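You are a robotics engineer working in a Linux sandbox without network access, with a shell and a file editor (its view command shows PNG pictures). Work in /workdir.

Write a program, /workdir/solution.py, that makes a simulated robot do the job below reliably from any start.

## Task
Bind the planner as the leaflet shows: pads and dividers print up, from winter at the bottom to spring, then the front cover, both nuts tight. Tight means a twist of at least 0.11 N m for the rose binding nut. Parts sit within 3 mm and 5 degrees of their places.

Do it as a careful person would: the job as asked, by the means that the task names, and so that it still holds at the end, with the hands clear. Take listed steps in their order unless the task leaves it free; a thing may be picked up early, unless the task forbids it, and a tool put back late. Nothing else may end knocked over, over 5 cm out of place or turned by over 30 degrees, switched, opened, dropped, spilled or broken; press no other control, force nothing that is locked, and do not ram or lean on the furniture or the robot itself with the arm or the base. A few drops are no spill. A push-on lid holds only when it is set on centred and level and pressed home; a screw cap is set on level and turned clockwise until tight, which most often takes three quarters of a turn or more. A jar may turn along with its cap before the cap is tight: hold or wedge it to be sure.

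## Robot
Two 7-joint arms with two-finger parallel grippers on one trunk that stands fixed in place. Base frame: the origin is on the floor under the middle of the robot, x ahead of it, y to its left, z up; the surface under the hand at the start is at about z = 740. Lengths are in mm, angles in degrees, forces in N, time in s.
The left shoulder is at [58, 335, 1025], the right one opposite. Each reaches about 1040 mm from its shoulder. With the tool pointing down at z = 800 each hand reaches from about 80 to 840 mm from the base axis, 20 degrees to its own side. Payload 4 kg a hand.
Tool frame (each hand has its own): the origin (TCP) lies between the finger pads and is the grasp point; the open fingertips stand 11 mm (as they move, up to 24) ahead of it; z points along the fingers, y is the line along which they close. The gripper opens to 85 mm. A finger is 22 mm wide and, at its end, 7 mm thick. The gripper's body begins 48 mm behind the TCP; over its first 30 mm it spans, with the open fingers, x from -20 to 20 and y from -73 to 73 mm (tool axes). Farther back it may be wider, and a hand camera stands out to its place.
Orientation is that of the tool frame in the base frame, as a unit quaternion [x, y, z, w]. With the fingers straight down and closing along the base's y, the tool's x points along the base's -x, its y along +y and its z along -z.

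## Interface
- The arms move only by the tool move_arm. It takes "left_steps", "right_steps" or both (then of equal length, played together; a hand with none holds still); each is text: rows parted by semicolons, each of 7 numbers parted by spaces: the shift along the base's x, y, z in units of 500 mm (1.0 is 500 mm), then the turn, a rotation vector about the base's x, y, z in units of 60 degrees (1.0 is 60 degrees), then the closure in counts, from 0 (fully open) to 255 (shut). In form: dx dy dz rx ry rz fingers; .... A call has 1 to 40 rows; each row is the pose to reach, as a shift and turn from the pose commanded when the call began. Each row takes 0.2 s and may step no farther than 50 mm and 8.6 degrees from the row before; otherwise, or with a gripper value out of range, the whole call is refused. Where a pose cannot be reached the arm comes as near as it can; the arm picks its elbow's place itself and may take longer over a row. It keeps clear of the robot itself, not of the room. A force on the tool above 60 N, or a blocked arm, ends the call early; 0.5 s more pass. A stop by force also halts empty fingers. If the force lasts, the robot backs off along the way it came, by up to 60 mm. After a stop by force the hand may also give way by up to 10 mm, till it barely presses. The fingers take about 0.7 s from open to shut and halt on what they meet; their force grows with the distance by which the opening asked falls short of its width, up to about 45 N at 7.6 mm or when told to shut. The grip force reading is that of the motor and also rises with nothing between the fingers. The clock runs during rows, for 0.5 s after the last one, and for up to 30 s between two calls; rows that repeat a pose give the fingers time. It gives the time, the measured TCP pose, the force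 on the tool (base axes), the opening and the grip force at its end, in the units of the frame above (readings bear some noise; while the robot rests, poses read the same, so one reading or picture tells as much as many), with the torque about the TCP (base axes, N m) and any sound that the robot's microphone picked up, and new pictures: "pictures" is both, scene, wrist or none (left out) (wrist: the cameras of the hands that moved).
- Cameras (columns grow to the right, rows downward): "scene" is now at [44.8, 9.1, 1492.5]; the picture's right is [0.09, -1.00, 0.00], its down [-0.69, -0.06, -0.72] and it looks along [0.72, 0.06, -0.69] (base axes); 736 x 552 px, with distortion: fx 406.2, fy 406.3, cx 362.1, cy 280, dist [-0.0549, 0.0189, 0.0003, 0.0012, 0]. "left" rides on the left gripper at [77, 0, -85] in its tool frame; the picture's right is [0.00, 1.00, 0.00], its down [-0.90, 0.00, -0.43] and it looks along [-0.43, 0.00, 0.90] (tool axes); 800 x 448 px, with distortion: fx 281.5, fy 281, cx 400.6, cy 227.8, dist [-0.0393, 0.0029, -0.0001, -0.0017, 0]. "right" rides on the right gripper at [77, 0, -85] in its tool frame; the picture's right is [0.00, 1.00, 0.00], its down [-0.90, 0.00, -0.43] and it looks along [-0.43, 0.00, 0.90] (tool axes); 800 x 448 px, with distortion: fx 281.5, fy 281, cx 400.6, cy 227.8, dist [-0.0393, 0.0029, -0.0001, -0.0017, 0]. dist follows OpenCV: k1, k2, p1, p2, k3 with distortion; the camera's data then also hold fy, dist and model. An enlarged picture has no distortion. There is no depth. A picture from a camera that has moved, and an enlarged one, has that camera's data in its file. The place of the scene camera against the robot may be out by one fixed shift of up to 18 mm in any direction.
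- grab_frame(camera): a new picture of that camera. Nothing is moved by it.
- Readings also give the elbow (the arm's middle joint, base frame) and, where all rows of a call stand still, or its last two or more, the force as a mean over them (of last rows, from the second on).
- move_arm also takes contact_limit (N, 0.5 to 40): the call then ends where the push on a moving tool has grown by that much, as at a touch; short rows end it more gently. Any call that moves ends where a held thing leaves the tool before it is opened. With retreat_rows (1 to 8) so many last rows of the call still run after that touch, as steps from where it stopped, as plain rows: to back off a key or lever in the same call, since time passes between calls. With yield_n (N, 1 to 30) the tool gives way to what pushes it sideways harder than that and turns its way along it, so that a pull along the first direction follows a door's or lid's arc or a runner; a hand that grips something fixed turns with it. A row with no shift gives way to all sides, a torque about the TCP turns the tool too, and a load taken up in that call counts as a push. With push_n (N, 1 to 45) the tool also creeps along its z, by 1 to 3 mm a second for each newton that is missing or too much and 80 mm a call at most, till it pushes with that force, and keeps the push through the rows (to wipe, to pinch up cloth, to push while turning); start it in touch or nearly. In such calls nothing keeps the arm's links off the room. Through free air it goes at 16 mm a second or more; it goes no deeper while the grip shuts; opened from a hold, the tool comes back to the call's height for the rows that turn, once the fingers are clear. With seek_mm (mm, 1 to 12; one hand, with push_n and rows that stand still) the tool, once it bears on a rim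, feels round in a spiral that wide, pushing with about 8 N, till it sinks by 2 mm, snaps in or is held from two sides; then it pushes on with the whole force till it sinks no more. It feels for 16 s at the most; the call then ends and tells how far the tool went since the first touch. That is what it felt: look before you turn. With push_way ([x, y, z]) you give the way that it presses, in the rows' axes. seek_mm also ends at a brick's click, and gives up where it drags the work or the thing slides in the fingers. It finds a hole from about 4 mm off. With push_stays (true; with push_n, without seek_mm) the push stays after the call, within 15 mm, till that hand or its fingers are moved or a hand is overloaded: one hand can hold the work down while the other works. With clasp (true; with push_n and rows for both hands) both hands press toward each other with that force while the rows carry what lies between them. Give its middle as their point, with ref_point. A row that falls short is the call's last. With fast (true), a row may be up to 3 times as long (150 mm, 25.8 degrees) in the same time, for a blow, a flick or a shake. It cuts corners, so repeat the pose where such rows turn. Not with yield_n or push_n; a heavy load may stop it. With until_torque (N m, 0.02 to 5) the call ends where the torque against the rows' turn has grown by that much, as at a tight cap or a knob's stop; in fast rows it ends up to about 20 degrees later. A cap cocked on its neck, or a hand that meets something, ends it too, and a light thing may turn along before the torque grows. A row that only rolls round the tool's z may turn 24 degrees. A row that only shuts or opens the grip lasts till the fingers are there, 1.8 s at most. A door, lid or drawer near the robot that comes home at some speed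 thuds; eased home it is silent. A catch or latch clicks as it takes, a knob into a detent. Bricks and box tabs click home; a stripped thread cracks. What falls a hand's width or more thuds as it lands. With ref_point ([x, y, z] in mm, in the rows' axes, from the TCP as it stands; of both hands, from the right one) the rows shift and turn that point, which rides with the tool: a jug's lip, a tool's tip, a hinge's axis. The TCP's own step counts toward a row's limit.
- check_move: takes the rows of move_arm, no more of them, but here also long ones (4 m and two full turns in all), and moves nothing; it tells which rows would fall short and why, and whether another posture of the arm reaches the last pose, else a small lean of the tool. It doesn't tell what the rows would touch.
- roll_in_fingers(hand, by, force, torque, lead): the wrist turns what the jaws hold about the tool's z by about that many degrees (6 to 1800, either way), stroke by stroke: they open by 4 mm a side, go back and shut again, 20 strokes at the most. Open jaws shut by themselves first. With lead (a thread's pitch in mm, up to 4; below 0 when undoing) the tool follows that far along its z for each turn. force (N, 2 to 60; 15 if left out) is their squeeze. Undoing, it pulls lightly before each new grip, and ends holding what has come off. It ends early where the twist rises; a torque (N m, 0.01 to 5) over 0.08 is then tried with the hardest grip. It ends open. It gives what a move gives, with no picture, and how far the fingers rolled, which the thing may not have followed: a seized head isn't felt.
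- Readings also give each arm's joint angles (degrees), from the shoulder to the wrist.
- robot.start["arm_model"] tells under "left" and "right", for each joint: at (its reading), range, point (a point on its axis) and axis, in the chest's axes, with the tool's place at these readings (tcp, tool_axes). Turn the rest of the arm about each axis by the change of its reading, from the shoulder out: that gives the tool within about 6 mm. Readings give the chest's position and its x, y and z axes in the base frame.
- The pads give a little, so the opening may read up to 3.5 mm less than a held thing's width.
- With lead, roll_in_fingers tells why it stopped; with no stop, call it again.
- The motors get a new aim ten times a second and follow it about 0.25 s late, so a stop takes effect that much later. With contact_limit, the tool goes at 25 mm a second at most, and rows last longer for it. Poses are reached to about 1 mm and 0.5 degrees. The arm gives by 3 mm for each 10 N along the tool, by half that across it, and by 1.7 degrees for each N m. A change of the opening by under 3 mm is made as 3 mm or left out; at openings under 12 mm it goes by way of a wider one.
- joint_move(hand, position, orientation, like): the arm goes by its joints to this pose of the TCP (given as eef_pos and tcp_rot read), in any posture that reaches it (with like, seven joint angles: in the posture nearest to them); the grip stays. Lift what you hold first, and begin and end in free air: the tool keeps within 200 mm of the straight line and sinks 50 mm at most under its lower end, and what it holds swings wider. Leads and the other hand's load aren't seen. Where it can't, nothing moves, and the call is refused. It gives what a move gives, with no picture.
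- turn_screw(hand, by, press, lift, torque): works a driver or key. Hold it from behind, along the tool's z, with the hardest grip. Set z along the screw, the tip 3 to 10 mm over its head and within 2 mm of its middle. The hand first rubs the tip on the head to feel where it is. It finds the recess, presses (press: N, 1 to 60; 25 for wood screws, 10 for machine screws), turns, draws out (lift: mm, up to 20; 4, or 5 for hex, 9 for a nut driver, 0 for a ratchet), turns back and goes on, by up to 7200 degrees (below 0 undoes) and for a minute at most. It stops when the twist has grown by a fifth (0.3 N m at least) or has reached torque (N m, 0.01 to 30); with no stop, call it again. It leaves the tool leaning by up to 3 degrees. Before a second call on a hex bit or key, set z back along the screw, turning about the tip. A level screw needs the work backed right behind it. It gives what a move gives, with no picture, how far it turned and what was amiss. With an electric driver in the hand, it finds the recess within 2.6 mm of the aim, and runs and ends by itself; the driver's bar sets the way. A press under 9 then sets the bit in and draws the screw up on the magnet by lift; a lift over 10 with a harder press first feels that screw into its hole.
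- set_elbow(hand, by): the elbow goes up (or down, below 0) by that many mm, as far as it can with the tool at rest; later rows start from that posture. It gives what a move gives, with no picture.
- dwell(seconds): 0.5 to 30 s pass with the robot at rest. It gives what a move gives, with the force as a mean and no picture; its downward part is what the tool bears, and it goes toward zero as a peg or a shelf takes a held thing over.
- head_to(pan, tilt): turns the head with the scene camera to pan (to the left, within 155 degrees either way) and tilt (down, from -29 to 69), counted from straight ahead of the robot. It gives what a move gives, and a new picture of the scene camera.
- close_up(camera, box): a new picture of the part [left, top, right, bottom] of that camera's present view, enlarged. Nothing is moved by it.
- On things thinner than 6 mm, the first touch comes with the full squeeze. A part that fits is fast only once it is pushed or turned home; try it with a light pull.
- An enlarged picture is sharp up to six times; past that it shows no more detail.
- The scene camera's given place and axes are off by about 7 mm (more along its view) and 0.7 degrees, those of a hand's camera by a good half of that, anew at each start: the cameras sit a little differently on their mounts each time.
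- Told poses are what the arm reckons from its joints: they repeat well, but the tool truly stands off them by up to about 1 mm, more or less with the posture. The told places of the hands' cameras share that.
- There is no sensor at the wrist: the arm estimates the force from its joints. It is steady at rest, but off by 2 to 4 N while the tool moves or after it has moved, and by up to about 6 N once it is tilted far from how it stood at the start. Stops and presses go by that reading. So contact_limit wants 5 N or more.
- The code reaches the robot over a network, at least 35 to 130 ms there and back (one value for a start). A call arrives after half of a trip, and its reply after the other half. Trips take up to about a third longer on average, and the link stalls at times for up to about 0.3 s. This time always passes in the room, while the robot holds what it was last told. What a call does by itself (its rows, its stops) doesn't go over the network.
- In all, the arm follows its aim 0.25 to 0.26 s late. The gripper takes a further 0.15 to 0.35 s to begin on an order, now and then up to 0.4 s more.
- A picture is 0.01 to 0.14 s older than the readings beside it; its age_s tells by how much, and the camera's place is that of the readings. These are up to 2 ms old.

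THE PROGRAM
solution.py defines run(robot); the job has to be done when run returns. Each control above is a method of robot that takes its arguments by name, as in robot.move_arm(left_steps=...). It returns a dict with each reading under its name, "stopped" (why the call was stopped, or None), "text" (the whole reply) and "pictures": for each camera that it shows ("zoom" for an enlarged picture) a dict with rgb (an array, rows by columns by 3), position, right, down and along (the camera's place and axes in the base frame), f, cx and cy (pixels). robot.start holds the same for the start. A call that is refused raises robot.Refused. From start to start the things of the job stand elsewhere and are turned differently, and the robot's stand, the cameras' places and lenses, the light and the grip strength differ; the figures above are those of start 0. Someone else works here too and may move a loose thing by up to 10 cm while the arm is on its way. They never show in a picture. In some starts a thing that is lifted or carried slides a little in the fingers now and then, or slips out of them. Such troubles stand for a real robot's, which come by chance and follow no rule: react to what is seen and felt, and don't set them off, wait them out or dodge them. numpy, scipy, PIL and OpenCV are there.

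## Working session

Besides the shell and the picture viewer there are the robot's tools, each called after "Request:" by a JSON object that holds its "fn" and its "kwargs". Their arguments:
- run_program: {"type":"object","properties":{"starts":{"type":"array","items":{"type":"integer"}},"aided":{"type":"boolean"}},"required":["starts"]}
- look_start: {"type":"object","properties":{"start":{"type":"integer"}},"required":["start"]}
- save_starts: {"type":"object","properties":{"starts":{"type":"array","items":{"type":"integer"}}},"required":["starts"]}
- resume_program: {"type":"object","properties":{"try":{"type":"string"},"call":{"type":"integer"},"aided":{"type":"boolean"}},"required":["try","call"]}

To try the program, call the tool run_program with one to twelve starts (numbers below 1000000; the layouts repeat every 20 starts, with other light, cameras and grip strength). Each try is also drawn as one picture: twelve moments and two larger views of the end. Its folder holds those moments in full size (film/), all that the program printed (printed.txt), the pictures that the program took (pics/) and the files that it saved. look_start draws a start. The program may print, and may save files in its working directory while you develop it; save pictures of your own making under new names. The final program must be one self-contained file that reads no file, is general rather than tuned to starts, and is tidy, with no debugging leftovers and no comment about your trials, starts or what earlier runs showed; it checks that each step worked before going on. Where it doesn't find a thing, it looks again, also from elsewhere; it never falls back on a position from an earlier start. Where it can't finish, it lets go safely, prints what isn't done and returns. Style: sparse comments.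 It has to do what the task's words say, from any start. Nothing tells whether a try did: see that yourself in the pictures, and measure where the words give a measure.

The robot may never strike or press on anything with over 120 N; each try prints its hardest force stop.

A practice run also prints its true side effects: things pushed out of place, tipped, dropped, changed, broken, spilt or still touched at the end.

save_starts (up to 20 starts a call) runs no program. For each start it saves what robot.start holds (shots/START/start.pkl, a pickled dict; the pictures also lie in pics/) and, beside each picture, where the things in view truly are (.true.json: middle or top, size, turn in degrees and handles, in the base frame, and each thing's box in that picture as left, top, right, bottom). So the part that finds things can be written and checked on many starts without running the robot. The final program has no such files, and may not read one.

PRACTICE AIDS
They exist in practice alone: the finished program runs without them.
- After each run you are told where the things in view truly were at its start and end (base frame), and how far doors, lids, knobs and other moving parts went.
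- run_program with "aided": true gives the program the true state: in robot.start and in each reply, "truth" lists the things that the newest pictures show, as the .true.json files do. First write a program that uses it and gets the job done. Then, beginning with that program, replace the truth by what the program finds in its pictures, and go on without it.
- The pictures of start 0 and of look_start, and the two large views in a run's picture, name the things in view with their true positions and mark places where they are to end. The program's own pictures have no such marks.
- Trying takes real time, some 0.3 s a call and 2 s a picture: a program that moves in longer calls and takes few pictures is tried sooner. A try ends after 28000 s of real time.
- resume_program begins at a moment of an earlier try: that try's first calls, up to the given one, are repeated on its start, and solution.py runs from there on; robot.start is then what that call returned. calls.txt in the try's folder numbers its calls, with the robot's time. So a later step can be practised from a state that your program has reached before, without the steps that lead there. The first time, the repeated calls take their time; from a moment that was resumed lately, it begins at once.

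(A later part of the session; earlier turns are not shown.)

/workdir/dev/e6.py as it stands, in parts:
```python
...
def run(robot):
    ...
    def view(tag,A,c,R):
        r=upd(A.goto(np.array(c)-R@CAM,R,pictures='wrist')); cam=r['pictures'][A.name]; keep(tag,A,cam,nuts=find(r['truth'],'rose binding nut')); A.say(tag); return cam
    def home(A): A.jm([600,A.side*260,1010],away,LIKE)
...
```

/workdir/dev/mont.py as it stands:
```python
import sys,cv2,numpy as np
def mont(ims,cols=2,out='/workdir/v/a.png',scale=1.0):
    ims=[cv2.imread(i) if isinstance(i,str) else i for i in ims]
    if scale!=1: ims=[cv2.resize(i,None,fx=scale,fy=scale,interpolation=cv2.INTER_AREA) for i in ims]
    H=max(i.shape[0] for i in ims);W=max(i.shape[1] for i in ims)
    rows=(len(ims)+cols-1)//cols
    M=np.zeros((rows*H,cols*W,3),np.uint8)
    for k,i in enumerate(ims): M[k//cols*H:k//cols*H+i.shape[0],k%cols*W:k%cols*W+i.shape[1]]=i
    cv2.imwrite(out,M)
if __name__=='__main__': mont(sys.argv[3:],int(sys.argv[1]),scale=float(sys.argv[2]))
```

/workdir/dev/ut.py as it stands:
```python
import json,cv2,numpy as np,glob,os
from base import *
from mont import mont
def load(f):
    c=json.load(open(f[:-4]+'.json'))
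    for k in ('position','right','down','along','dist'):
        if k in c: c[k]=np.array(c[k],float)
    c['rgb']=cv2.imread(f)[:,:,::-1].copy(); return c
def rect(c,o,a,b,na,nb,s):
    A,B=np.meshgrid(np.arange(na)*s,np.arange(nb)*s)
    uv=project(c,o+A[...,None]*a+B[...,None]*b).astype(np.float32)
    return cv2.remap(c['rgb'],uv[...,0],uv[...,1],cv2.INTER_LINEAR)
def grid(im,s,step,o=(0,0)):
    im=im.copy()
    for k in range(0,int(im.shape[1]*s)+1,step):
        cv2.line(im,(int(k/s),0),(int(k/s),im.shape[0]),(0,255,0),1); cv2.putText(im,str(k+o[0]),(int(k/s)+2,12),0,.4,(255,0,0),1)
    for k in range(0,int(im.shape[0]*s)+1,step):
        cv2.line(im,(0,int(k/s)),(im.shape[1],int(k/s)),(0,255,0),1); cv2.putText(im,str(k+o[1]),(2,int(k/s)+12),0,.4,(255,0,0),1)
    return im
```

View /workdir/v/b.png

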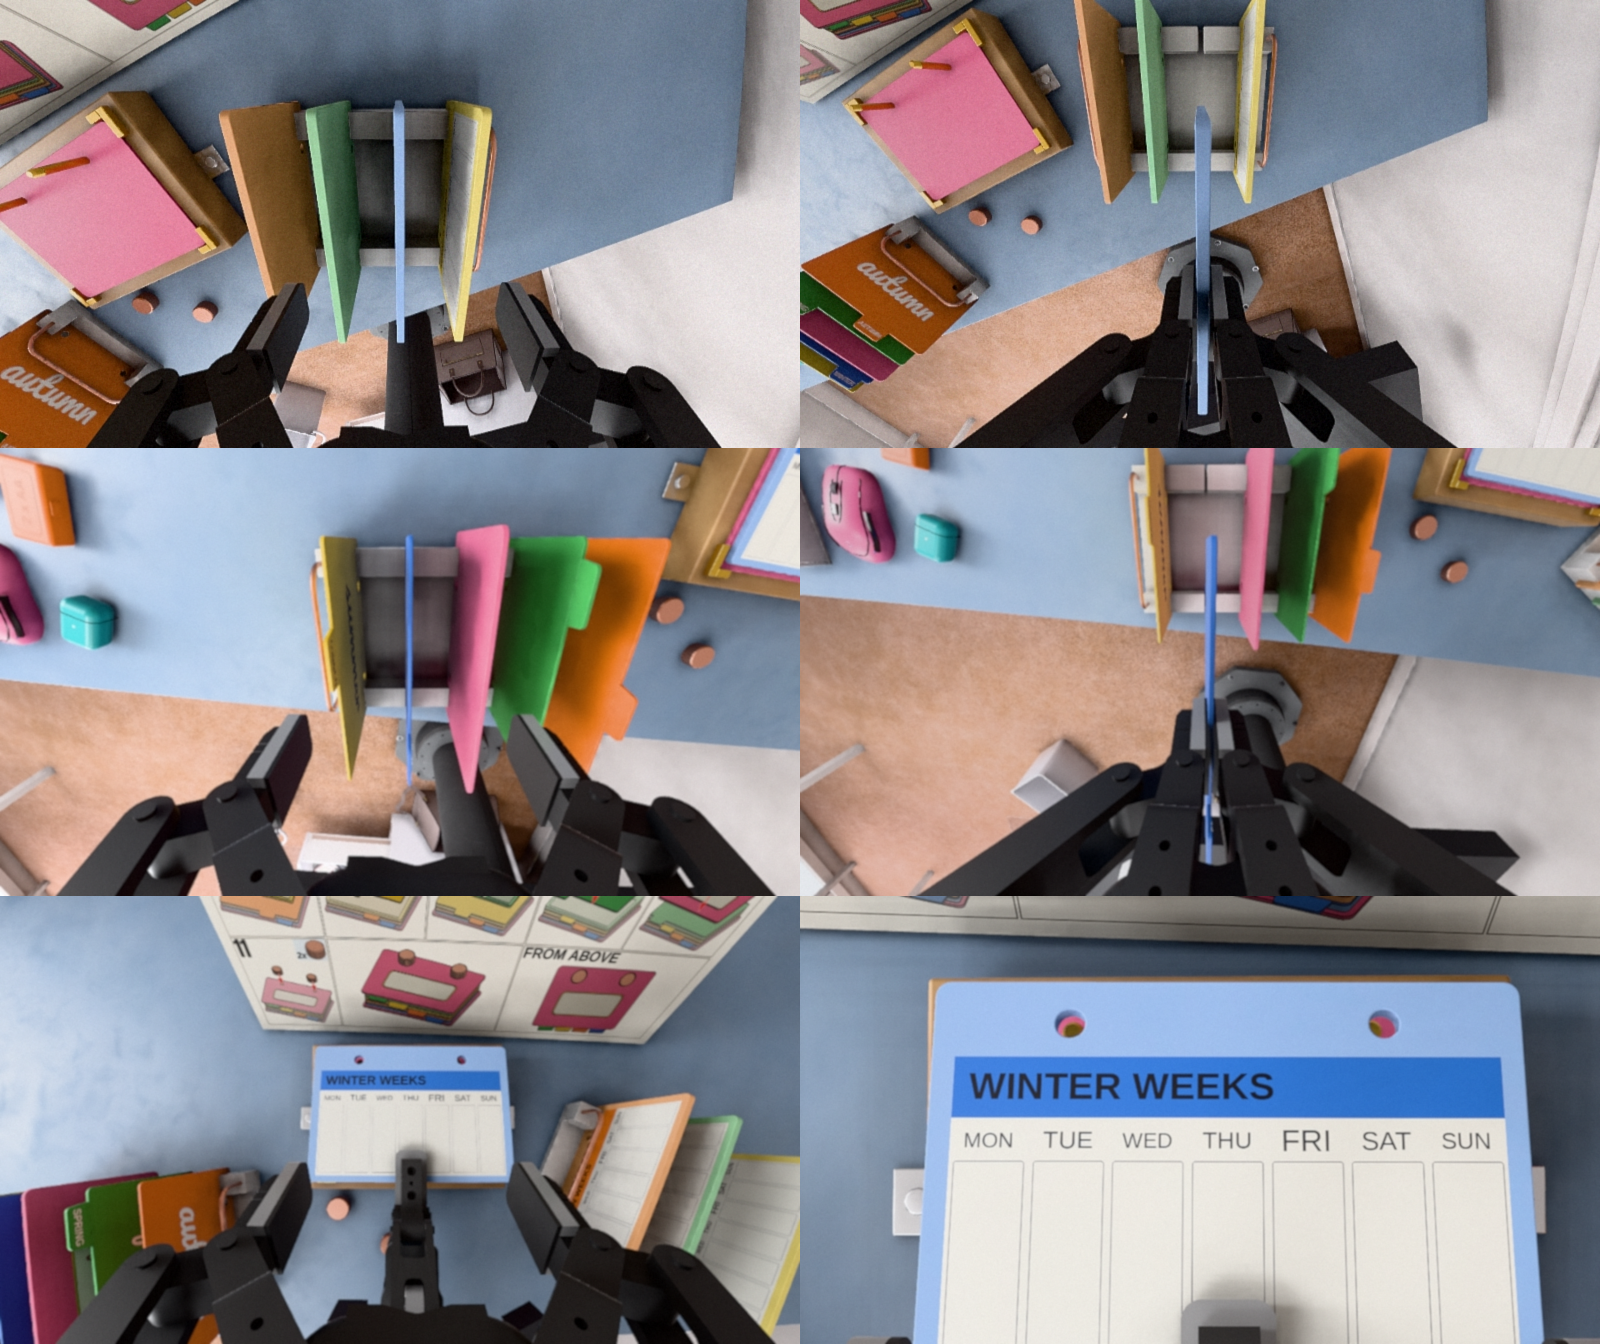

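View /workdir/v/a.png

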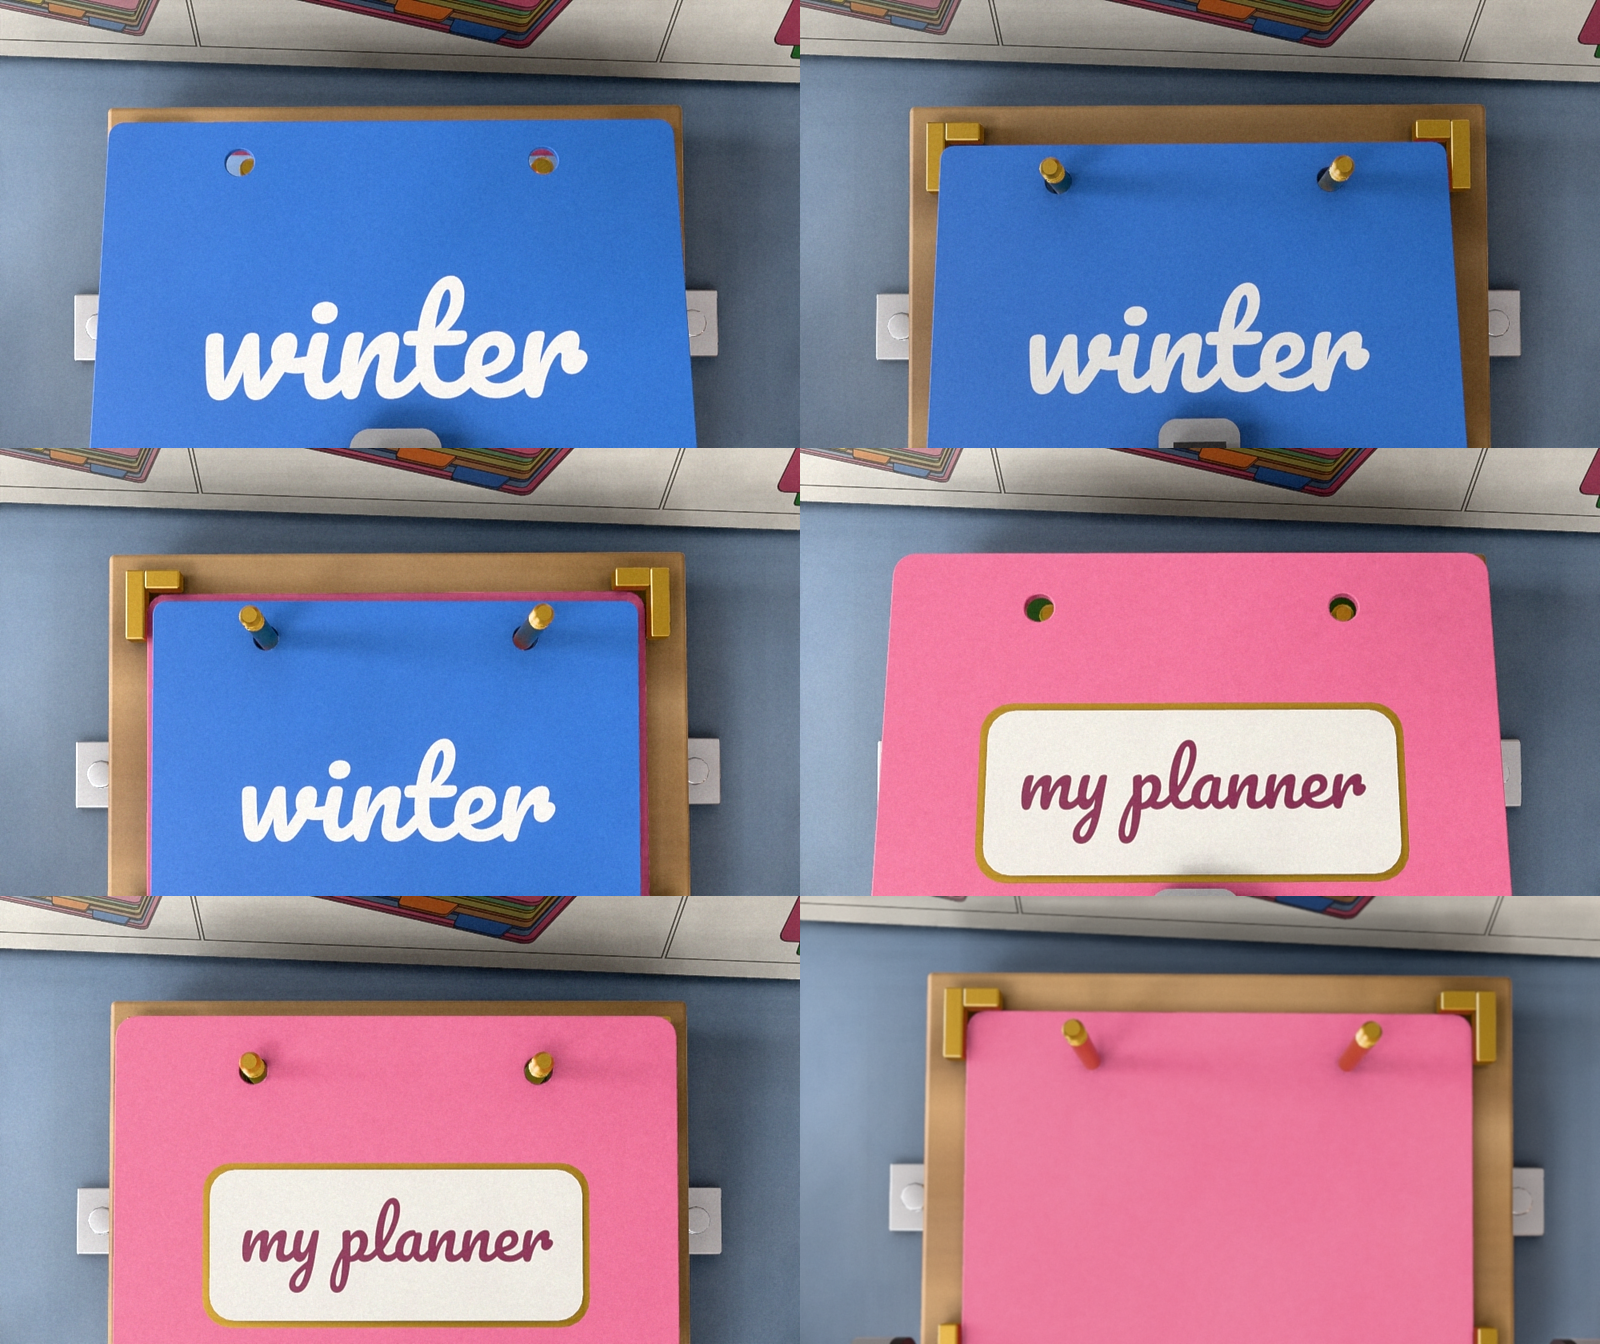

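```bash
cd /workdir/dev; python3 - <<'E'
from ut import *
ims=[]
for s in range(20):
    d=pickle.load(open(f'../shots/{s}/start.pkl','rb')); c=d['pictures']['scene']
    im=rect(c,np.array([960,560,778.]),-Y,-X,400,190,2.6)[...,::-1].copy()
    cv2.putText(im,str(s),(5,20),0,.7,(0,0,255),2); ims.append(im)
mont(ims,4)
E
```

```text
(no output)
```

View /workdir/v/a.png

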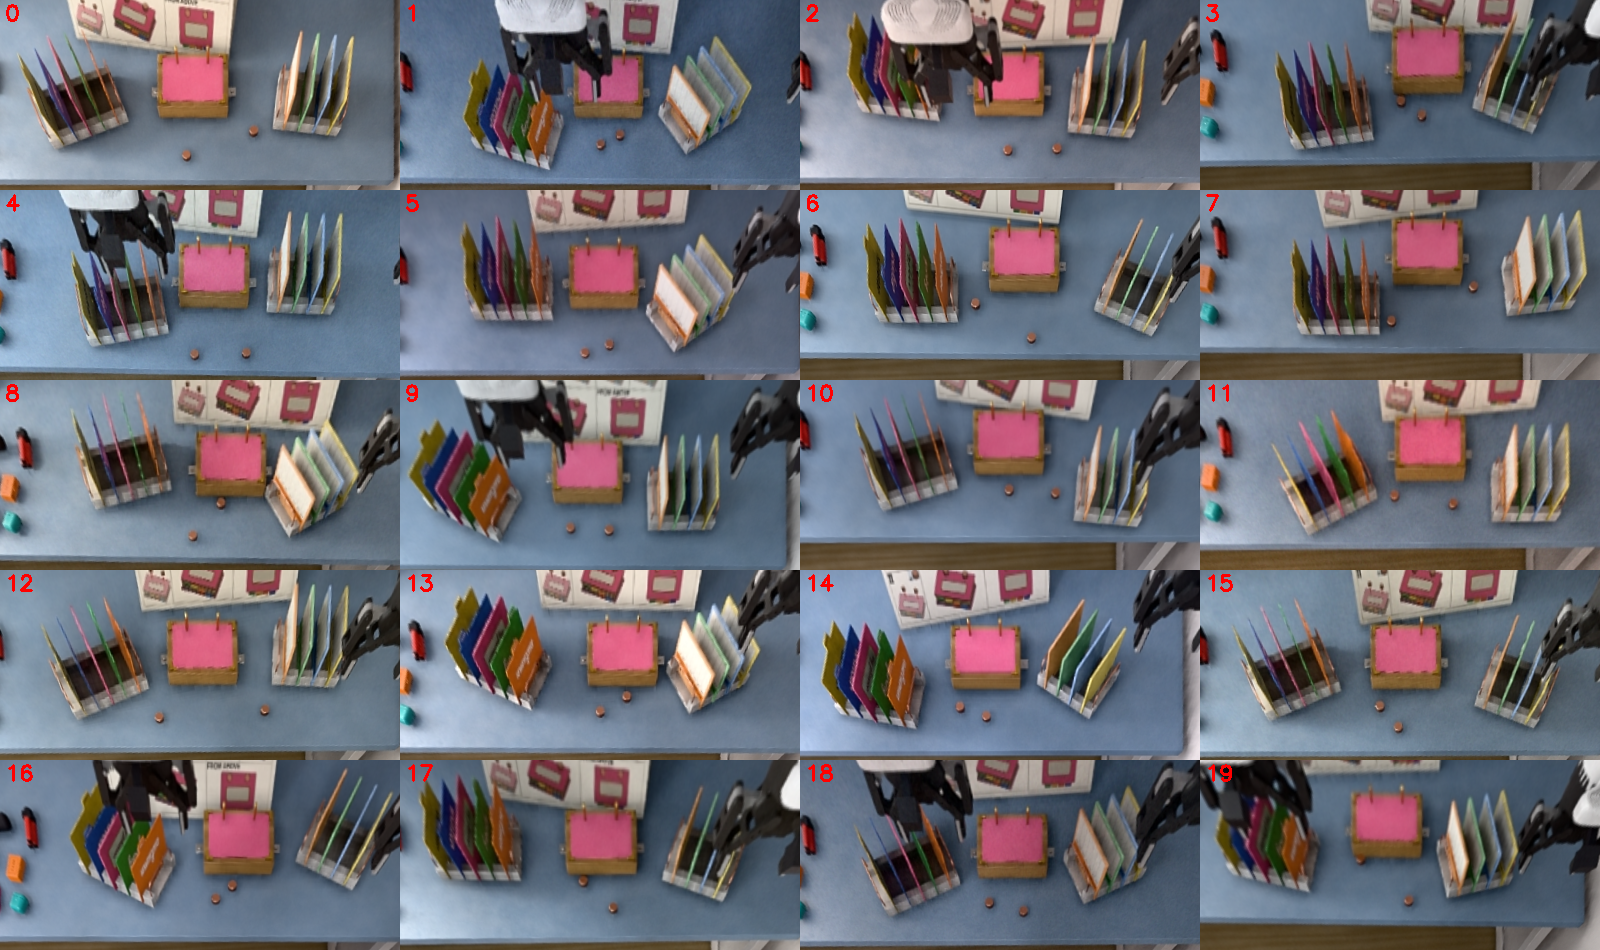

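```bash
cd /workdir; cat dev/e5.py | head -70; for r in 007_start2 008_start3; do echo == $r; grep -n -A200 'grip' runs/$r/printed.txt | cut -c1-260 | tail -62; done
```

```text
away=frame(-Z,-Y)
def run(robot):
    sh={'r':robot.start}; L=Arm(robot,'left',sh); Rr=Arm(robot,'right',sh)
    A,B=L,Rr
    th=30
    def pose(p,az):
        R=turn(Z,az)@turn(Y,-th)@away
        corner=np.array(p)+turn(Z,az)@X*-2+Z*1.5
        return corner+11*R[:,0]-23.7*R[:,2],R
    nut=np.array([595,23,740.]); post=np.array([806.7,60,817.])
    A.grip=counts(45); B.grip=0
    p,R=pose(nut,-20)
    A.goto(p+150*Z,R); r=A.goto(p+40*Z,R); A.goto(p,R,step=10); A.goto(p,R); A.say('at nut')
    A.fingers(255); A.say('grip')
    r=A.shift([0,0,200])
    az0=np.degrees(np.arctan2(post[1]-335,post[0]-58))
    p,R=pose(post,az0+40)
    A.goto(p+60*Z,R); A.goto(p+4*Z,R); r=A.goto(p+4*Z,R); A.say('over')
    A.shift([0,0,-8],step=1); A.say('down')
    def nutinfo():
        r=robot.grab_frame(camera='left'); t=[t for t in r['truth'] if 'nut' in t['name'] and t['centre'][2]>790]
        print('    nut',[(a['centre'],a['yaw'],a['tilt']) for a in t]); return t[0]['foot_top_z'][0] if t else 812
    nutinfo()
    for k in range(14):
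        t0=A.read('ft_torque')[2]; log=[]
        for j in range(4):
            r=A.shift(w=[0,0,-20],astep=5,ref_point=(post-A.p).tolist())
            log.append((A.read('ft_torque')[2],A.read('wrist_force').tolist()))
            if r['stopped'] or 'sound' in r['text']: print(r['text'])
        print(k,'t0',t0,log); z=nutinfo()
        if log[-1][0]-t0>0.6 and log[-1][0]>0.4: break
        A.fingers(counts(32)); 
        A.shift(w=[0,0,80],ref_point=(post-A.p).tolist())
        p,R=pose([post[0],post[1],z],az0+40); A.goto(p,R); t1=A.read('ft_torque')[2]; A.fingers(255); A.say('  regrip %.2f'%t1)
    A.fingers(counts(40)); A.shift([0,0,60]); nutinfo()
== 007_start2
2:grip t=354.0 l p [590.4  24.7 767.5] q [ 40.  47.  11. 104.  28.  -0. -43.] F [-0.3  2.5  1.3] T [-0.51  0.06 -0.26] w 21.9 23.8 
3-over t=360.6 l p [802.1  59.1 847.4] q [ 30.  64.   6.  44.  20.  54. -58.] F [-0.4  1.6 -0.8] T [-0.56  0.04 -0.25] w 21.9 23.8 
4-down t=362.8 l p [802.2  58.9 841.9] q [ 30.  64.   6.  44.  20.  53. -58.] F [-1.9 -0.6  3.5] T [-0.28 -0.23 -0.24] w 21.9 23.6 
5-    nut [([806.0, 60.0, 821.0], -55.0, 0)]
6-0 t0 -0.24 [(np.float64(-0.33), [-1.1, -0.6, 3.5]), (np.float64(-0.15), [1.5, -1.9, 3.1]), (np.float64(-0.17), [-2.0, -0.8, 2.9]), (np.float64(-0.06), [-1.3, -1.1, 3.4])]
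7-    nut [([806.0, 60.0, 821.0], -135.0, 0)]
8:  regrip -0.13 t=374.4 l p [802.7  58.2 842.3] q [ 30.  65.   6.  43.  20.  54. -58.] F [0.9 1.3 0.4] T [-0.29 -0.09 -0.29] w 22.7 23.6 
9-1 t0 -0.29 [(np.float64(-0.33), [1.8, 1.4, 3.1]), (np.float64(-0.39), [0.9, 0.3, 2.4]), (np.float64(-0.01), [0.0, -2.7, 2.7]), (np.float64(-0.13), [1.2, -1.5, 2.2])]
10-    nut [([806.0, 60.0, 820.0], 144.0, 0)]
11:  regrip -0.17 t=386.0 l p [802.6  58.5 841.6] q [ 30.  65.   6.  43.  20.  54. -58.] F [-0.2  2.1  0. ] T [-0.42 -0.1  -0.18] w 22.7 23.6 
12-2 t0 -0.18 [(np.float64(-0.43), [0.3, 1.1, 0.5]), (np.float64(-0.32), [-0.6, 1.1, -0.4]), (np.float64(-0.33), [-0.7, -1.3, 0.9]), (np.float64(0.1), [-1.2, -1.9, -0.2])]
13-    nut [([806.0, 60.0, 820.0], 64.0, 0)]
14:  regrip -0.44 t=397.4 l p [802.9  59.3 842.6] q [ 31.  64.   7.  44.  20.  53. -58.] F [1.7 1.  1.8] T [-0.52  0.13 -0.39] w 22.4 24.0 
15-3 t0 -0.39 [(np.float64(-0.43), [3.1, -0.1, 0.5]), (np.float64(-0.37), [0.5, -1.8, 1.5]), (np.float64(-0.27), [0.8, -2.7, 1.7]), (np.float64(-0.04), [2.5, -3.3, 2.9])]
16-    nut [([806.0, 60.0, 820.0], -16.0, 0)]
17:  regrip -0.14 t=409.5 l p [802.4  58.7 842.1] q [ 31.  64.   7.  44.  20.  53. -58.] F [-0.7  1.6  1.7] T [-0.39  0.03 -0.21] w 22.7 24.1 
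18-4 t0 -0.21 [(np.float64(-0.07), [-0.5, 0.2, -0.8]), (np.float64(-0.22), [-1.3, 0.4, 0.9]), (np.float64(-0.02), [-1.3, -3.2, -0.4]), (np.float64(-0.21), [0.1, -3.4, 1.9])]
19-    nut [([806.0, 60.0, 820.0], -96.0, 0)]
20:  regrip -0.35 t=421.4 l p [802.5  58.4 840.7] q [ 30.  64.   7.  44.  20.  53. -58.] F [-0.8  2.9  0.2] T [-0.69 -0.01 -0.37] w 22.7 24.0 
21-5 t0 -0.37 [(np.float64(-0.25), [-2.0, 2.1, -0.7]), (np.float64(-0.04), [0.3, 0.4, 0.5]), (np.float64(-0.32), [0.4, -1.6, 1.3]), (np.float64(-0.3), [0.4, -1.3, 0.2])]
22-    nut [([806.0, 60.0, 820.0], -176.0, 0)]
23:  regrip -0.32 t=432.9 l p [802.6  59.2 840.6] q [ 30.  64.   7.  44.  20.  53. -58.] F [-0.7  2.   0. ] T [-0.27 -0.27 -0.33] w 21.9 23.9 
24-6 t0 -0.33 [(np.float64(-0.48), [1.2, 1.6, 0.6]), (np.float64(-0.46), [1.4, 1.0, 1.1]), (np.float64(-0.23), [-0.2, -1.3, 1.4]), (np.float64(-0.17), [0.6, -3.5, 2.4])]
25-    nut [([806.0, 60.0, 819.0], 104.0, 0)]
26:  regrip -0.36 t=444.9 l p [802.3  59.1 841.1] q [ 31.  64.   9.  44.  18.  52. -58.] F [ 0.2  0.9 -0.6] T [-0.34  0.17 -0.31] w 22.7 23.3 
27-7 t0 -0.31 [(np.float64(-0.15), [-0.9, -2.5, 1.2]), (np.float64(-0.37), [-0.5, -2.0, 1.4]), (np.float64(-0.25), [1.6, -4.8, 2.0]), (np.float64(-0.12), [1.5, -2.6, 0.2])]
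28-    nut [([806.0, 60.0, 819.0], 24.0, 0)]
29:  regrip -0.21 t=458.3 l p [802.8  58.9 840.4] q [ 32.  65.  10.  43.  17.  53. -56.] F [-1.   0.6  1.8] T [-0.26  0.09 -0.13] w 22.7 23.9 
30-8 t0 -0.13 [(np.float64(-0.14), [-0.3, -1.9, -0.5]), (np.float64(-0.34), [0.0, -0.7, 1.2]), (np.float64(-0.08), [-0.2, -1.5, 0.9]), (np.float64(-0.04), [1.3, -3.5, 0.9])]
31-    nut [([806.0, 60.0, 819.0], -56.0, 0)]
32:  regrip -0.33 t=469.9 l p [803.1  58.7 841. ] q [ 32.  64.  11.  44.  15.  52. -56.] F [ 1.4  2.8 -0.2] T [-0.36 -0.04 -0.3 ] w 22.4 23.8 
33-9 t0 -0.3 [(np.float64(-0.41), [-0.9, 1.4, -1.0]), (np.float64(-0.39), [-0.9, 0.9, 1.3]), (np.float64(-0.13), [1.3, -0.9, 0.7]), (np.float64(-0.09), [2.0, -1.0, 0.7])]
34-    nut [([806.0, 60.0, 819.0], -136.0, 0)]
35:  regrip -0.15 t=481.1 l p [802.2  58.9 839.2] q [ 32.  65.  11.  43.  16.  53. -56.] F [-0.2  1.7  0.6] T [-0.43 -0.09 -0.13] w 22.7 24.0 
36-10 t0 -0.13 [(np.float64(-0.33), [-1.8, 0.2, 0.7]), (np.float64(-0.28), [-0.6, -0.9, 1.4]), (np.float64(-0.17), [-1.5, -2.5, -0.7]), (np.float64(-0.25), [-0.3, -2.5, -0.2])]
37-    nut [([806.0, 60.0, 818.0], 143.0, 0)]
38:  regrip -0.55 t=494.3 l p [802.   58.4 838.8] q [ 32.  64.  12.  44.  14.  52. -56.] F [ 0.5  4.  -1.2] T [-0.77 -0.2  -0.52] w 22.7 24.1 
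39-11 t0 -0.52 [(np.float64(-0.11), [0.7, -2.7, -0.6]), (np.float64(-0.32), [0.2, -2.9, 1.7]), (np.float64(-0.23), [1.8, -3.5, -1.1]), (np.float64(0.04), [-0.6, -3.7, 1.7])]
40-    nut [([806.0, 60.0, 818.0], 63.0, 0)]
41:  regrip -0.50 t=509.5 l p [802.5  58.7 838.8] q [ 33.  65.  13.  44.  13.  53. -55.] F [0.6 0.8 1.2] T [-0.32 -0.08 -0.31] w 22.4 23.2 
42-12 t0 -0.31 [(np.float64(-0.12), [-0.4, 1.2, -1.0]), (np.float64(-0.31), [-1.1, -0.3, 0.4]), (np.float64(-0.27), [0.0, -2.1, 0.7]), (np.float64(-0.14), [0.5, -2.8, 1.3])]
43-    nut [([806.0, 60.0, 818.0], -17.0, 0)]
44:  regrip -0.16 t=521.1 l p [802.6  57.7 839.6] q [ 33.  65.  14.  43.  12.  53. -54.] F [-1.9  3.5  0.8] T [-0.56 -0.09 -0.42] w 22.7 23.4 
45-13 t0 -0.42 [(np.float64(-0.46), [1.6, 3.0, 0.5]), (np.float64(-0.15), [-1.0, 0.9, -0.6]), (np.float64(-0.05), [0.1, -1.7, 2.5]), (np.float64(-0.18), [0.0, -1.8, 0.7])]
46-    nut [([806.0, 60.0, 818.0], -98.0, 0)]
47:  regrip -0.22 t=532.3 l p [802.8  58.3 839. ] q [ 33.  65.  15.  43.  10.  53. -54.] F [-0.4  1.2  0.6] T [-0.61  0.05 -0.19] w 22.7 23.5 
48-    nut [([806.0, 59.0, 818.0], -99.0, 0)]
== 008_start3
104:grip t=411.3 l p [715.3  43.4 768. ] q [ 22.  55.  -4.  84.  30.  11. -32.] F [0.3 1.2 1.8] T [ 0.09  0.32 -0.27] w 22.4 33.7 
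105-beside t=416.7 l p [829.6   0.8 849.5] q [ 32.  82.  14.   2.  12.  77. -56.] F [1.1 1.  1.1] T [-0.03  0.46 -0.32] w 22.4 33.3 
106-[{'name': 'rose binding nut', 'centre': [834.0, 3.0, 828.0], 'size': [23.0, 23.0, 12.0], 'yaw': -170.0, 'tilt': 0, 'foot_top_z': [821.0, 834.0]}, {'name': 'rose binding nut', 'centre': [682.0, -13.0, 746.0], 'size': [23.0, 23.0, 12.0], 'yaw': -23.0, 'tilt'
107-down t=420.1 l p [831.2   2.4 840.9] q [ 33.  81.  16.   6.  10.  74. -57.] F [-0.2  0.5  0.9] T [ 0.1   0.17 -0.33] w 22.4 33.5 
108-    nut []
```

```bash
cd /workdir; for r in 008_start0 008_start1; do echo == $r; grep -n -A200 'grip t' runs/$r/printed.txt | cut -c1-330 | tail -56; done; tail -30 runs/008_start1/calls.txt | cut -c1-200
```

```text
== 008_start0
100:grip t=429.1 l p [580.9  90.  767. ] q [ 39.  46.  18. 114.  38. -13. -49.] F [1.4 0.4 0.2] T [ 0.31  0.29 -0.12] w 0.0 32.9 
101-beside t=433.7 l p [782.8  95.8 851.3] q [ 30.  60.   4.  52.  30.  52. -72.] F [ 2.2 -0.6 -1.2] T [0.35 0.23 0.13] w 0.0 33.0 
102-[{'name': 'rose binding nut', 'centre': [589.0, 157.0, 746.0], 'size': [23.0, 23.0, 12.0], 'yaw': -84.0, 'tilt': 0, 'foot_top_z': [740.0, 752.0]}, {'name': 'rose binding nut', 'centre': [653.0, -94.0, 746.0], 'size': [23.0, 23.0, 12.0], 'yaw': -6.0, 'tilt': 0, 'foot_top_z': [740.0, 752.0]}]
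103-down t=437.2 l p [801.8 107.1 842.8] q [ 28.  63.   4.  48.  29.  53. -70.] F [ 0.6 -0.4  1.2] T [ 0.46 -0.02  0.07] w 0.0 35.1 
104-    nut []
== 008_start1
103:grip t=443.9 l p [610.1  43.9 767.2] q [ 38.  48.  12. 105.  29.  -4. -42.] F [0.  0.2 2.8] T [-0.21  0.26 -0.01] w 22.3 20.3 
104-beside t=449.1 l p [782.   48.1 849.5] q [ 36.  63.  13.  47.  19.  53. -65.] F [ 0.9 -0.4  2.1] T [-0.2   0.14 -0.04] w 22.3 21.0 
105-[{'name': 'rose binding nut', 'centre': [787.0, 51.0, 828.0], 'size': [23.0, 23.0, 12.0], 'yaw': -49.0, 'tilt': 3, 'foot_top_z': [821.0, 835.0]}, {'name': 'rose binding nut', 'centre': [642.0, -12.0, 746.0], 'size': [23.0, 23.0, 12.0], 'yaw': -120.0, 'tilt': 0, 'foot_top_z': [740.0, 752.0]}]
106-down t=453.3 l p [802.1  57.1 842.5] q [ 34.  66.  12.  42.  18.  55. -63.] F [0.1 0.2 4.9] T [-0.14  0.33 -0.07] w 22.3 21.1 
107-    nut [([806.0, 60.0, 821.0], -51.0, 0)]
108-0 t0 -0.07 [(0.06, -0.03)] [-0.6 -2.7  4.2]
109-pull t=457.4 l p [803.7  63.4 842.9] q [ -3.  73. -50.  40.  24.  56.  48.] F [ 0.1 -3.   1.5] T [-0.09 -0.11  0.05] w 22.1 20.3 
110-    nut [([806.0, 60.0, 821.0], -141.0, 0)]
111-1 t0 0.0 [(0.07, 0.07)] [-1.4 -2.5  0.9]
112-2 t0 0.02 [(0.0, 0.06)] [ 0.7 -4.1  1.3]
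113-3 t0 -0.08 [(0.16, -0.06)] [ 1.6 -2.8  0.8]
114-4 t0 -0.11 [(0.07, 0.08)] [-0.2 -4.2  1.3]
115-5 t0 0.01 [(0.07, -0.05)] [ 0.1 -3.8  2. ]
116-6 t0 -0.02 [(0.02, 0.14)] [ 0.1 -3.7  2.1]
117-7 t0 0.0 [(0.16, -0.07)] [-0.2 -4.7  1.7]
118-8 t0 -0.06 [(-0.02, 0.12)] [-1.5 -2.5  1. ]
119-9 t0 0.03 [(-0.06, 0.11)] [-0.1 -3.3  3.2]
120-10 t0 -0.09 [(0.02, -0.06)] [ 1.8 -3.6  1.3]
121-11 t0 0.01 [(0.26, -0.13)] [-0.9 -3.8  1.5]
122-12 t0 -0.07 [(-0.01, -0.02)] [-0.1 -4.3  2. ]
123-13 t0 -0.01 [(0.06, -0.06)] [-0.4 -3.8  2. ]
124-14 t0 -0.08 [(0.15, -0.02)] [-0.6 -4.1  2.4]
125-15 t0 0.0 [(0.2, -0.07)] [-0.2 -3.2  1. ]
126-16 t0 0.04 [(0.02, 0.01)] [-1.3 -3.4  1.2]
127-17 t0 -0.11 [(0.15, -0.06)] [ 1.3 -3.1  0.7]
128-18 t0 -0.15 [(-0.27, 0.15)] [ 1.9 -3.6  1.2]
129-19 t0 -0.1 [(0.08, -0.02)] [-0.4 -2.3  2.7]
130-    nut [([806.0, 61.0, 816.0], -50.0, 0)]
131-20 t0 -0.15 [(-0.05, 0.05), (-0.13, -0.02), (-0.08, -0.02), (-0.03, -0.03), (0.28, -0.26), (0.13, -0.09)] [ 0.5 -3.8  1.4]
132-    nut [([805.0, 61.0, 816.0], -140.0, 0)]
133-21 t0 0.14 [(-0.06, -0.01), (0.14, -0.09), (0.06, -0.06), (0.06, -0.08), (-0.04, -0.01), (0.03, 0.03)] [ 1.8 -4.4  2.2]
134-    nut [([805.0, 61.0, 816.0], 130.0, 0)]
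135-22 t0 -0.23 [(-0.07, -0.02), (0.21, -0.23), (0.03, -0.01), (0.1, -0.03), (0.12, -0.17), (-0.1, 0.02)] [ 1.4 -5.8  1.7]
136-    nut [([805.0, 61.0, 815.0], 40.0, 0)]
137-23 t0 -0.03 [(0.04, -0.06), (0.0, -0.01), (-0.01, -0.14), (0.13, -0.05), (0.17, -0.12), (0.33, -0.2)] [-0.9 -3.1  2.2]
138-    nut [([806.0, 61.0, 815.0], -48.0, 0)]
139-24 t0 0.21 [(0.13, 0.07), (-0.15, 0.09), (0.21, -0.28), (-0.05, -0.02), (0.15, -0.16), (0.18, -0.09)] [-1.2 -0.3  0.2]
140-    nut [([806.0, 60.0, 815.0], -58.0, 0)]
141-25 t0 -0.06 [(0.17, -0.17), (-0.06, -0.04), (0.25, -0.25), (-0.08, -0.02), (0.24, -0.34), (0.3, -0.21)] [-5.5 -1.9  2.9]
142-    nut [([806.0, 61.0, 815.0], -60.0, 0)]
143-26 t0 -0.05 [(0.09, -0.14), (0.12, -0.22), (0.02, -0.1), (-0.05, 0.03), (0.2, -0.19), (0.14, -0.08)] [-1.7 -1.7  0.7]
144-    nut [([806.0, 60.0, 815.0], -60.0, 0)]
145-nuts t=736.3 r p [581.4 -51.9 949. ] q [ 38.  29.   2.  93.  25.  37. -53.] F [-0.8  0.5  0. ] T [-0.07 -0.12 -0.1 ] w 85.2 0.0 
146:grip t=742.3 r p [637.4 -13.8 767.5] q [ 36.  50.   7.  97.  32.   2. -44.] F [0.  1.4 0.7] T [-0.21 -0.28 -0.11] w 22.3 20.6 
147-beside t=746.9 r p [796.4 -44.2 849.8] q [ -3.  77. -67.  38.  43.  62.  42.] F [-0.5  0.6  2.5] T [-0.2  -0.13  0.22] w 0.0 14.8 
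148-[{'name': 'rose binding nut', 'centre': [806.0, 60.0, 815.0], 'size': [23.0, 23.0, 12.0], 'yaw': -60.0, 'tilt': 0, 'foot_top_z': [809.0, 821.0]}, {'name': 'rose binding nut', 'centre': [572.0, 78.0, 746.0], 'size': [23.0, 23.0, 12.0], 'yaw': -152.0, 'tilt': 180, 'foot_top_z': [740.0, 752.0]}]
149-down t=751.8 r p [804.7 -24.6 842.9] q [  1.  78. -66.  32.  42.  63.  43.] F [-0.4 -0.6  3.6] T [ 0.01 -0.01  0.39] w 0.0 10.8 
150-    nut []
419 715.2 s move_arm
420 718.0 s move_arm
421 718.8 s move_arm
422 720.2 s move_arm
423 721.2 s move_arm
424 722.2 s move_arm
425 723.3 s move_arm
426 724.3 s move_arm
427 725.3 s move_arm
428 726.3 s move_arm
429 726.4 s grab_frame
430 727.8 s move_arm
431 728.6 s move_arm
432 728.8 s close_up
433 730.0 s move_arm
434 733.7 s joint_move
435 736.3 s move_arm
436 737.7 s move_arm
437 737.8 s close_up
438 740.1 s move_arm
439 741.1 s move_arm
440 742.3 s move_arm
441 743.8 s move_arm
442 745.9 s move_arm
443 746.9 s move_arm
444 747.0 s close_up
445 748.6 s move_arm
446 750.2 s move_arm
447 751.8 s move_arm
448 751.9 s grab_frame
```

```bash
cd /workdir; tail -8 runs/008_start5/printed.txt | cut -c1-250; tail -16 runs/008_start5/calls.txt; ls runs/008_start5 | tail -8; ls runs/008_start1/film; grep -n 'FIX\|STOP\|MOVED' runs/008_start*/printed.txt | cut -c1-330; python3 - <<'E'
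import pickle,numpy as np
d=pickle.load(open('shots/0/start.pkl','rb')); print(d['arm_model']['left']['range'], d['arm_model']['right']['range'])
import json,glob
zs=set()
for s in range(20):
    d=pickle.load(open(f'shots/{s}/start.pkl','rb'))
    print(s,d['left_eef_pos'],d['right_eef_pos'],d['chest position'],d['head pan, tilt'])
E
```

```text
cal t=70.9 r p [730.8  10.7 945.6] q [  41.   72.   96.   27.   92.  -96. -176.] F [-0.3  0.3  1. ] T [0.13 0.17 0.22] w 85.0 0.0 
watch0 t=85.6 r p [773.2  19.  933.8] q [ 31.  58.  -1.  40.  18.  59. -38.] F [-0.1  0.8  1.2] T [-0.03  0.17  0.1 ] w 85.0 0.1 
blue page pad lean 0 t=94.9 r p [ 689.  -224.   855.4] q [  4.  55. -15.  55.  13.  71.  19.] F [-0.4  1.   0.7] T [0.07 0.28 0.21] w 4.9 22.9 
lift t=98.0 r p [ 632.1 -265.1  990.7] q [ -1.  40. -16.  60.  10.  81.  23.] F [0.  0.4 0.1] T [-0.07  0.18  0.21] w 0.0 18.4 
hover t=106.6 r p [710.   19.3 841.6] q [ 20.  79. -44.  93. -28. -91. -47.] F [1.4 0.5 2.4] T [0.07 0.46 0.31] w 0.0 18.2 
watch t=108.8 l p [772.   20.1 933.1] q [ 28.  54.  -0.  48.  17.  54. -36.] F [-0.6  0.8  0.6] T [-0.19 -0.09  0.26] w 85.0 0.2 
    {'name': 'blue page pad', 'centre': [688.0, -225.0, 800.0], 'size': [150.0, 105.0, 5.0], 'yaw': 36.0, 'tilt': 90, 'foot_top_z': [748.0, 853.0]}
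LOST
32 82.4 s joint_move
33 85.6 s move_arm
34 85.7 s close_up
35 85.8 s close_up
36 88.0 s joint_move
37 89.7 s move_arm
38 92.1 s move_arm
39 93.5 s move_arm
40 94.9 s move_arm
41 96.6 s move_arm
42 98.0 s move_arm
43 103.3 s move_arm
44 104.9 s move_arm
45 106.6 s move_arm
46 108.8 s move_arm
47 109.0 s close_up
k028_pre.png
k029_lift.png
k030_watch.png
k031_hover.png
log.pkl
pics
printed.txt
solution.py
00_0s.png
01_27s.png
02_75s.png
03_109s.png
04_139s.png
05_172s.png
06_243s.png
07_307s.png
08_385s.png
09_476s.png
10_656s.png
11_752s.png
runs/008_start0/printed.txt:85:FIX [-1.4  0. ] 0.0
runs/008_start1/printed.txt:40:FIX [-3.4 -3. ] -3.0
runs/008_start1/printed.txt:56:hover t=260.3 r p [ 671.1 -181.8  972.9] q [-32.  43. -58. 117. -30. -27.   1.] F [ 1.   3.8 -0.1] T [-0.21 -0.12 -0.04] w 4.8 19.1 STOP:stopped in row 1 (right hand): the arm was blocked (upper arm on something outside); the commanded pose is now the measured one
runs/008_start1/printed.txt:59:FIX [ 49.6 184. ] -41.0
runs/008_start1/printed.txt:69:FIX [-1.4 -1. ] 0.0
runs/008_start1/printed.txt:97:FIX [-6.4 -1. ] 0.0
runs/008_start3/printed.txt:22:FIX [1.6 1. ] 0.0
runs/008_start3/printed.txt:41:FIX [2.6 1. ] 0.0
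runs/008_start3/printed.txt:51:FIX [-0.4 -2. ] 0.0
runs/008_start3/printed.txt:61:FIX [1.6 1. ] 0.0
runs/008_start3/printed.txt:80:FIX [1.6 2. ] 0.0
[[-175.0, 175.0], [-126.0, 126.0], [-175.0, 175.0], [2.0, 145.0], [-175.0, 175.0], [-117.0, 117.0], [-175.0, 175.0]] [[-175.0, 175.0], [-126.0, 126.0], [-175.0, 175.0], [2.0, 145.0], [-175.0, 175.0], [-117.0, 117.0], [-175.0, 175.0]]
0 [439.7, 611.1, 1057.1] [509.3, -366.4, 1076.6] [-0.1, 0.1, 1024.9] [5.2, 43.8]
1 [451.7, 84.1, 1070.9] [510.2, -364.6, 1008.1] [-0.1, 0.0, 1024.5] [4.9, 45.9]
2 [450.0, 94.5, 1067.2] [460.7, -288.2, 1058.5] [-0.0, -0.1, 1024.8] [2.3, 42.0]
3 [453.2, 595.1, 1084.9] [481.6, -252.6, 1029.1] [-0.2, -0.1, 1024.9] [-13.2, 45.5]
4 [521.7, 153.4, 1017.6] [450.0, -304.9, 1088.4] [-0.0, 0.2, 1024.9] [3.1, 47.7]
5 [337.7, 541.0, 1070.8] [479.9, -254.6, 1033.9] [-0.1, 0.1, 1024.7] [15.6, 50.7]
6 [468.1, 571.5, 1068.4] [445.8, -310.5, 1061.9] [-0.1, -0.0, 1024.9] [-5.8, 49.2]
7 [473.7, 562.4, 1036.0] [420.6, -344.4, 1080.0] [-0.0, 0.2, 1025.0] [3.6, 39.5]
8 [448.0, 602.2, 1077.6] [464.0, -282.7, 1032.0] [0.1, 0.2, 1024.8] [4.5, 49.3]
9 [524.1, 143.0, 1035.9] [489.7, -237.7, 1056.6] [0.0, -0.0, 1024.8] [9.2, 44.8]
10 [453.2, 596.0, 1074.6] [400.3, -225.8, 1110.2] [-0.1, 0.1, 1025.0] [-2.4, 39.2]
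11 [463.4, 579.3, 1109.7] [461.8, -372.9, 1063.5] [0.0, 0.0, 1024.8] [-0.1, 46.1]
12 [453.7, 592.9, 1046.2] [469.4, -274.5, 1027.7] [-0.1, -0.0, 1024.8] [10.9, 48.3]
13 [449.8, 601.0, 1096.8] [480.0, -255.0, 1075.3] [0.1, -0.2, 1024.7] [4.9, 40.6]
14 [322.2, 558.7, 1081.1] [482.9, -248.7, 1072.3] [0.1, 0.1, 1024.8] [0.0, 50.9]
15 [448.0, 601.6, 1057.0] [473.0, -266.8, 1030.8] [0.1, 0.0, 1024.9] [10.2, 48.1]
16 [536.5, 86.8, 1022.6] [437.7, -322.5, 1056.3] [-0.0, -0.0, 1024.9] [-2.7, 46.7]
17 [443.1, 608.8, 1056.1] [406.6, -214.7, 1091.7] [-0.1, -0.1, 1024.8] [-0.9, 40.5]
18 [521.4, 151.3, 1037.3] [407.4, -213.2, 1112.4] [-0.1, -0.1, 1024.8] [4.1, 44.5]
19 [489.8, 235.0, 1072.3] [490.8, -232.7, 1013.9] [-0.1, 0.1, 1024.7] [18.8, 35.3]
```

```bash
cd /workdir/dev; cat > data.py <<'E'
import pickle,cv2,numpy as np
def log(run):
    L=pickle.load(open(f'/workdir/runs/{run}/log.pkl','rb'))
    for i,e in enumerate(L):
        e['i']=i; e['cam']['rgb']=cv2.imread(f"/workdir/runs/{run}/k{i:03d}_{e['tag']}.png")[...,::-1].copy()
    return L
RUNS=['008_start0','008_start1','008_start3','008_start5']
E
python3 - <<'E'
from data import *
from mont import mont
np.set_printoptions(precision=4,suppress=True,linewidth=200)
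L=log('008_start3')
for i in (14,15,16,25,26): print(L[i]['tag'],{k:(v if k!='rgb' else v.shape) for k,v in L[i]['cam'].items()},L[i]['p'])
for r in RUNS:
    L=log(r)
    for i in (0,3):
        c=L[i]['cam']; print(r,L[i]['hand'],L[i]['R'].T@(c['position']-L[i]['p']),L[i]['R'].T@c['along'],c['f'],c['cx'],c['cy'])
ims=[]
for r in RUNS:
    L=log(r)
    ims+=[L[i]['cam']['rgb'][...,::-1] for i in (0,2,3,5)]
mont(ims,4,scale=.5)
E
```

```text
watch0 {'position': array([ 800.8,  -30. , 1045.5]), 'right': array([ 0.0057, -1.    ,  0.0052]), 'down': array([-0.9991, -0.0059, -0.0425]), 'along': array([ 0.0426, -0.005 , -0.9991]), 'f': 281.5, 'cx': 400.6, 'cy': 227.8, 'fy': 281.0, 'dist': array([-0.0393,  0.0029, -0.0001, -0.0017,  0.    ]), 'model': 'radial', 'age_s': 0.034, 'rgb': (448, 800, 3)} [772.  -30.1 934.8]
watch0z {'position': array([ 800.4,  -30.2, 1045. ]), 'right': array([ 0.0043, -1.    ,  0.0063]), 'down': array([-0.9991, -0.0045, -0.0423]), 'along': array([ 0.0423, -0.0061, -0.9991]), 'f': 862.8, 'cx': 402.5, 'cy': 322.9, 'age_s': 0.037, 'rgb': (448, 800, 3)} [772.  -30.1 934.8]
watch0zz {'position': array([ 800.2,  -29.9, 1043.7]), 'right': array([ 0.0032, -1.    ,  0.0066]), 'down': array([-0.9991, -0.0034, -0.042 ]), 'along': array([ 0.042 , -0.0065, -0.9991]), 'f': 1658.4, 'cx': 405.6, 'cy': 555.9, 'age_s': 0.017, 'rgb': (448, 800, 3)} [772.  -30.1 934.8]
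watch0 {'position': array([ 800.2,  -28.4, 1044.4]), 'right': array([ 0.0013, -1.    ,  0.0001]), 'down': array([-0.9993, -0.0014, -0.0368]), 'along': array([ 0.0368, -0.0001, -0.9993]), 'f': 281.5, 'cx': 400.6, 'cy': 227.8, 'fy': 281.0, 'dist': array([-0.0393,  0.0029, -0.0001, -0.0017,  0.    ]), 'model': 'radial', 'age_s': 0.033, 'rgb': (448, 800, 3)} [771.9 -28.9 934.2]
watch0z {'position': array([ 800.5,  -28.3, 1044.3]), 'right': array([ 0.002 , -1.    , -0.0002]), 'down': array([-0.9993, -0.0021, -0.0375]), 'along': array([ 0.0375,  0.0002, -0.9993]), 'f': 857.0, 'cx': 392.4, 'cy': 330.5, 'age_s': 0.046, 'rgb': (448, 800, 3)} [771.9 -28.9 934.2]
008_start0 left [ 77.0852   0.5923 -84.7997] [-0.4297 -0.0013  0.903 ] 281.5 400.6 227.8
008_start0 right [ 76.1621  -0.6796 -84.1295] [-0.4303  0.0007  0.9027] 281.5 400.6 227.8
008_start1 left [ 77.104    0.2317 -84.4206] [-0.4306  0.0005  0.9025] 281.5 400.6 227.8
008_start1 right [ 76.0329  -1.0891 -84.7054] [-0.4296  0.0003  0.903 ] 281.5 400.6 227.8
008_start3 left [ 77.0426   0.384  -84.5424] [-0.4304 -0.0002  0.9026] 281.5 400.6 227.8
008_start3 right [ 76.0743  -0.7864 -84.5741] [-0.4304  0.0012  0.9026] 281.5 400.6 227.8
008_start5 left [ 76.8597   0.4735 -84.2245] [-0.4299 -0.0007  0.9029] 281.5 400.6 227.8
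008_start5 right [ 76.1187  -0.6937 -84.6609] [-0.4293  0.0008  0.9032] 281.5 400.6 227.8
```

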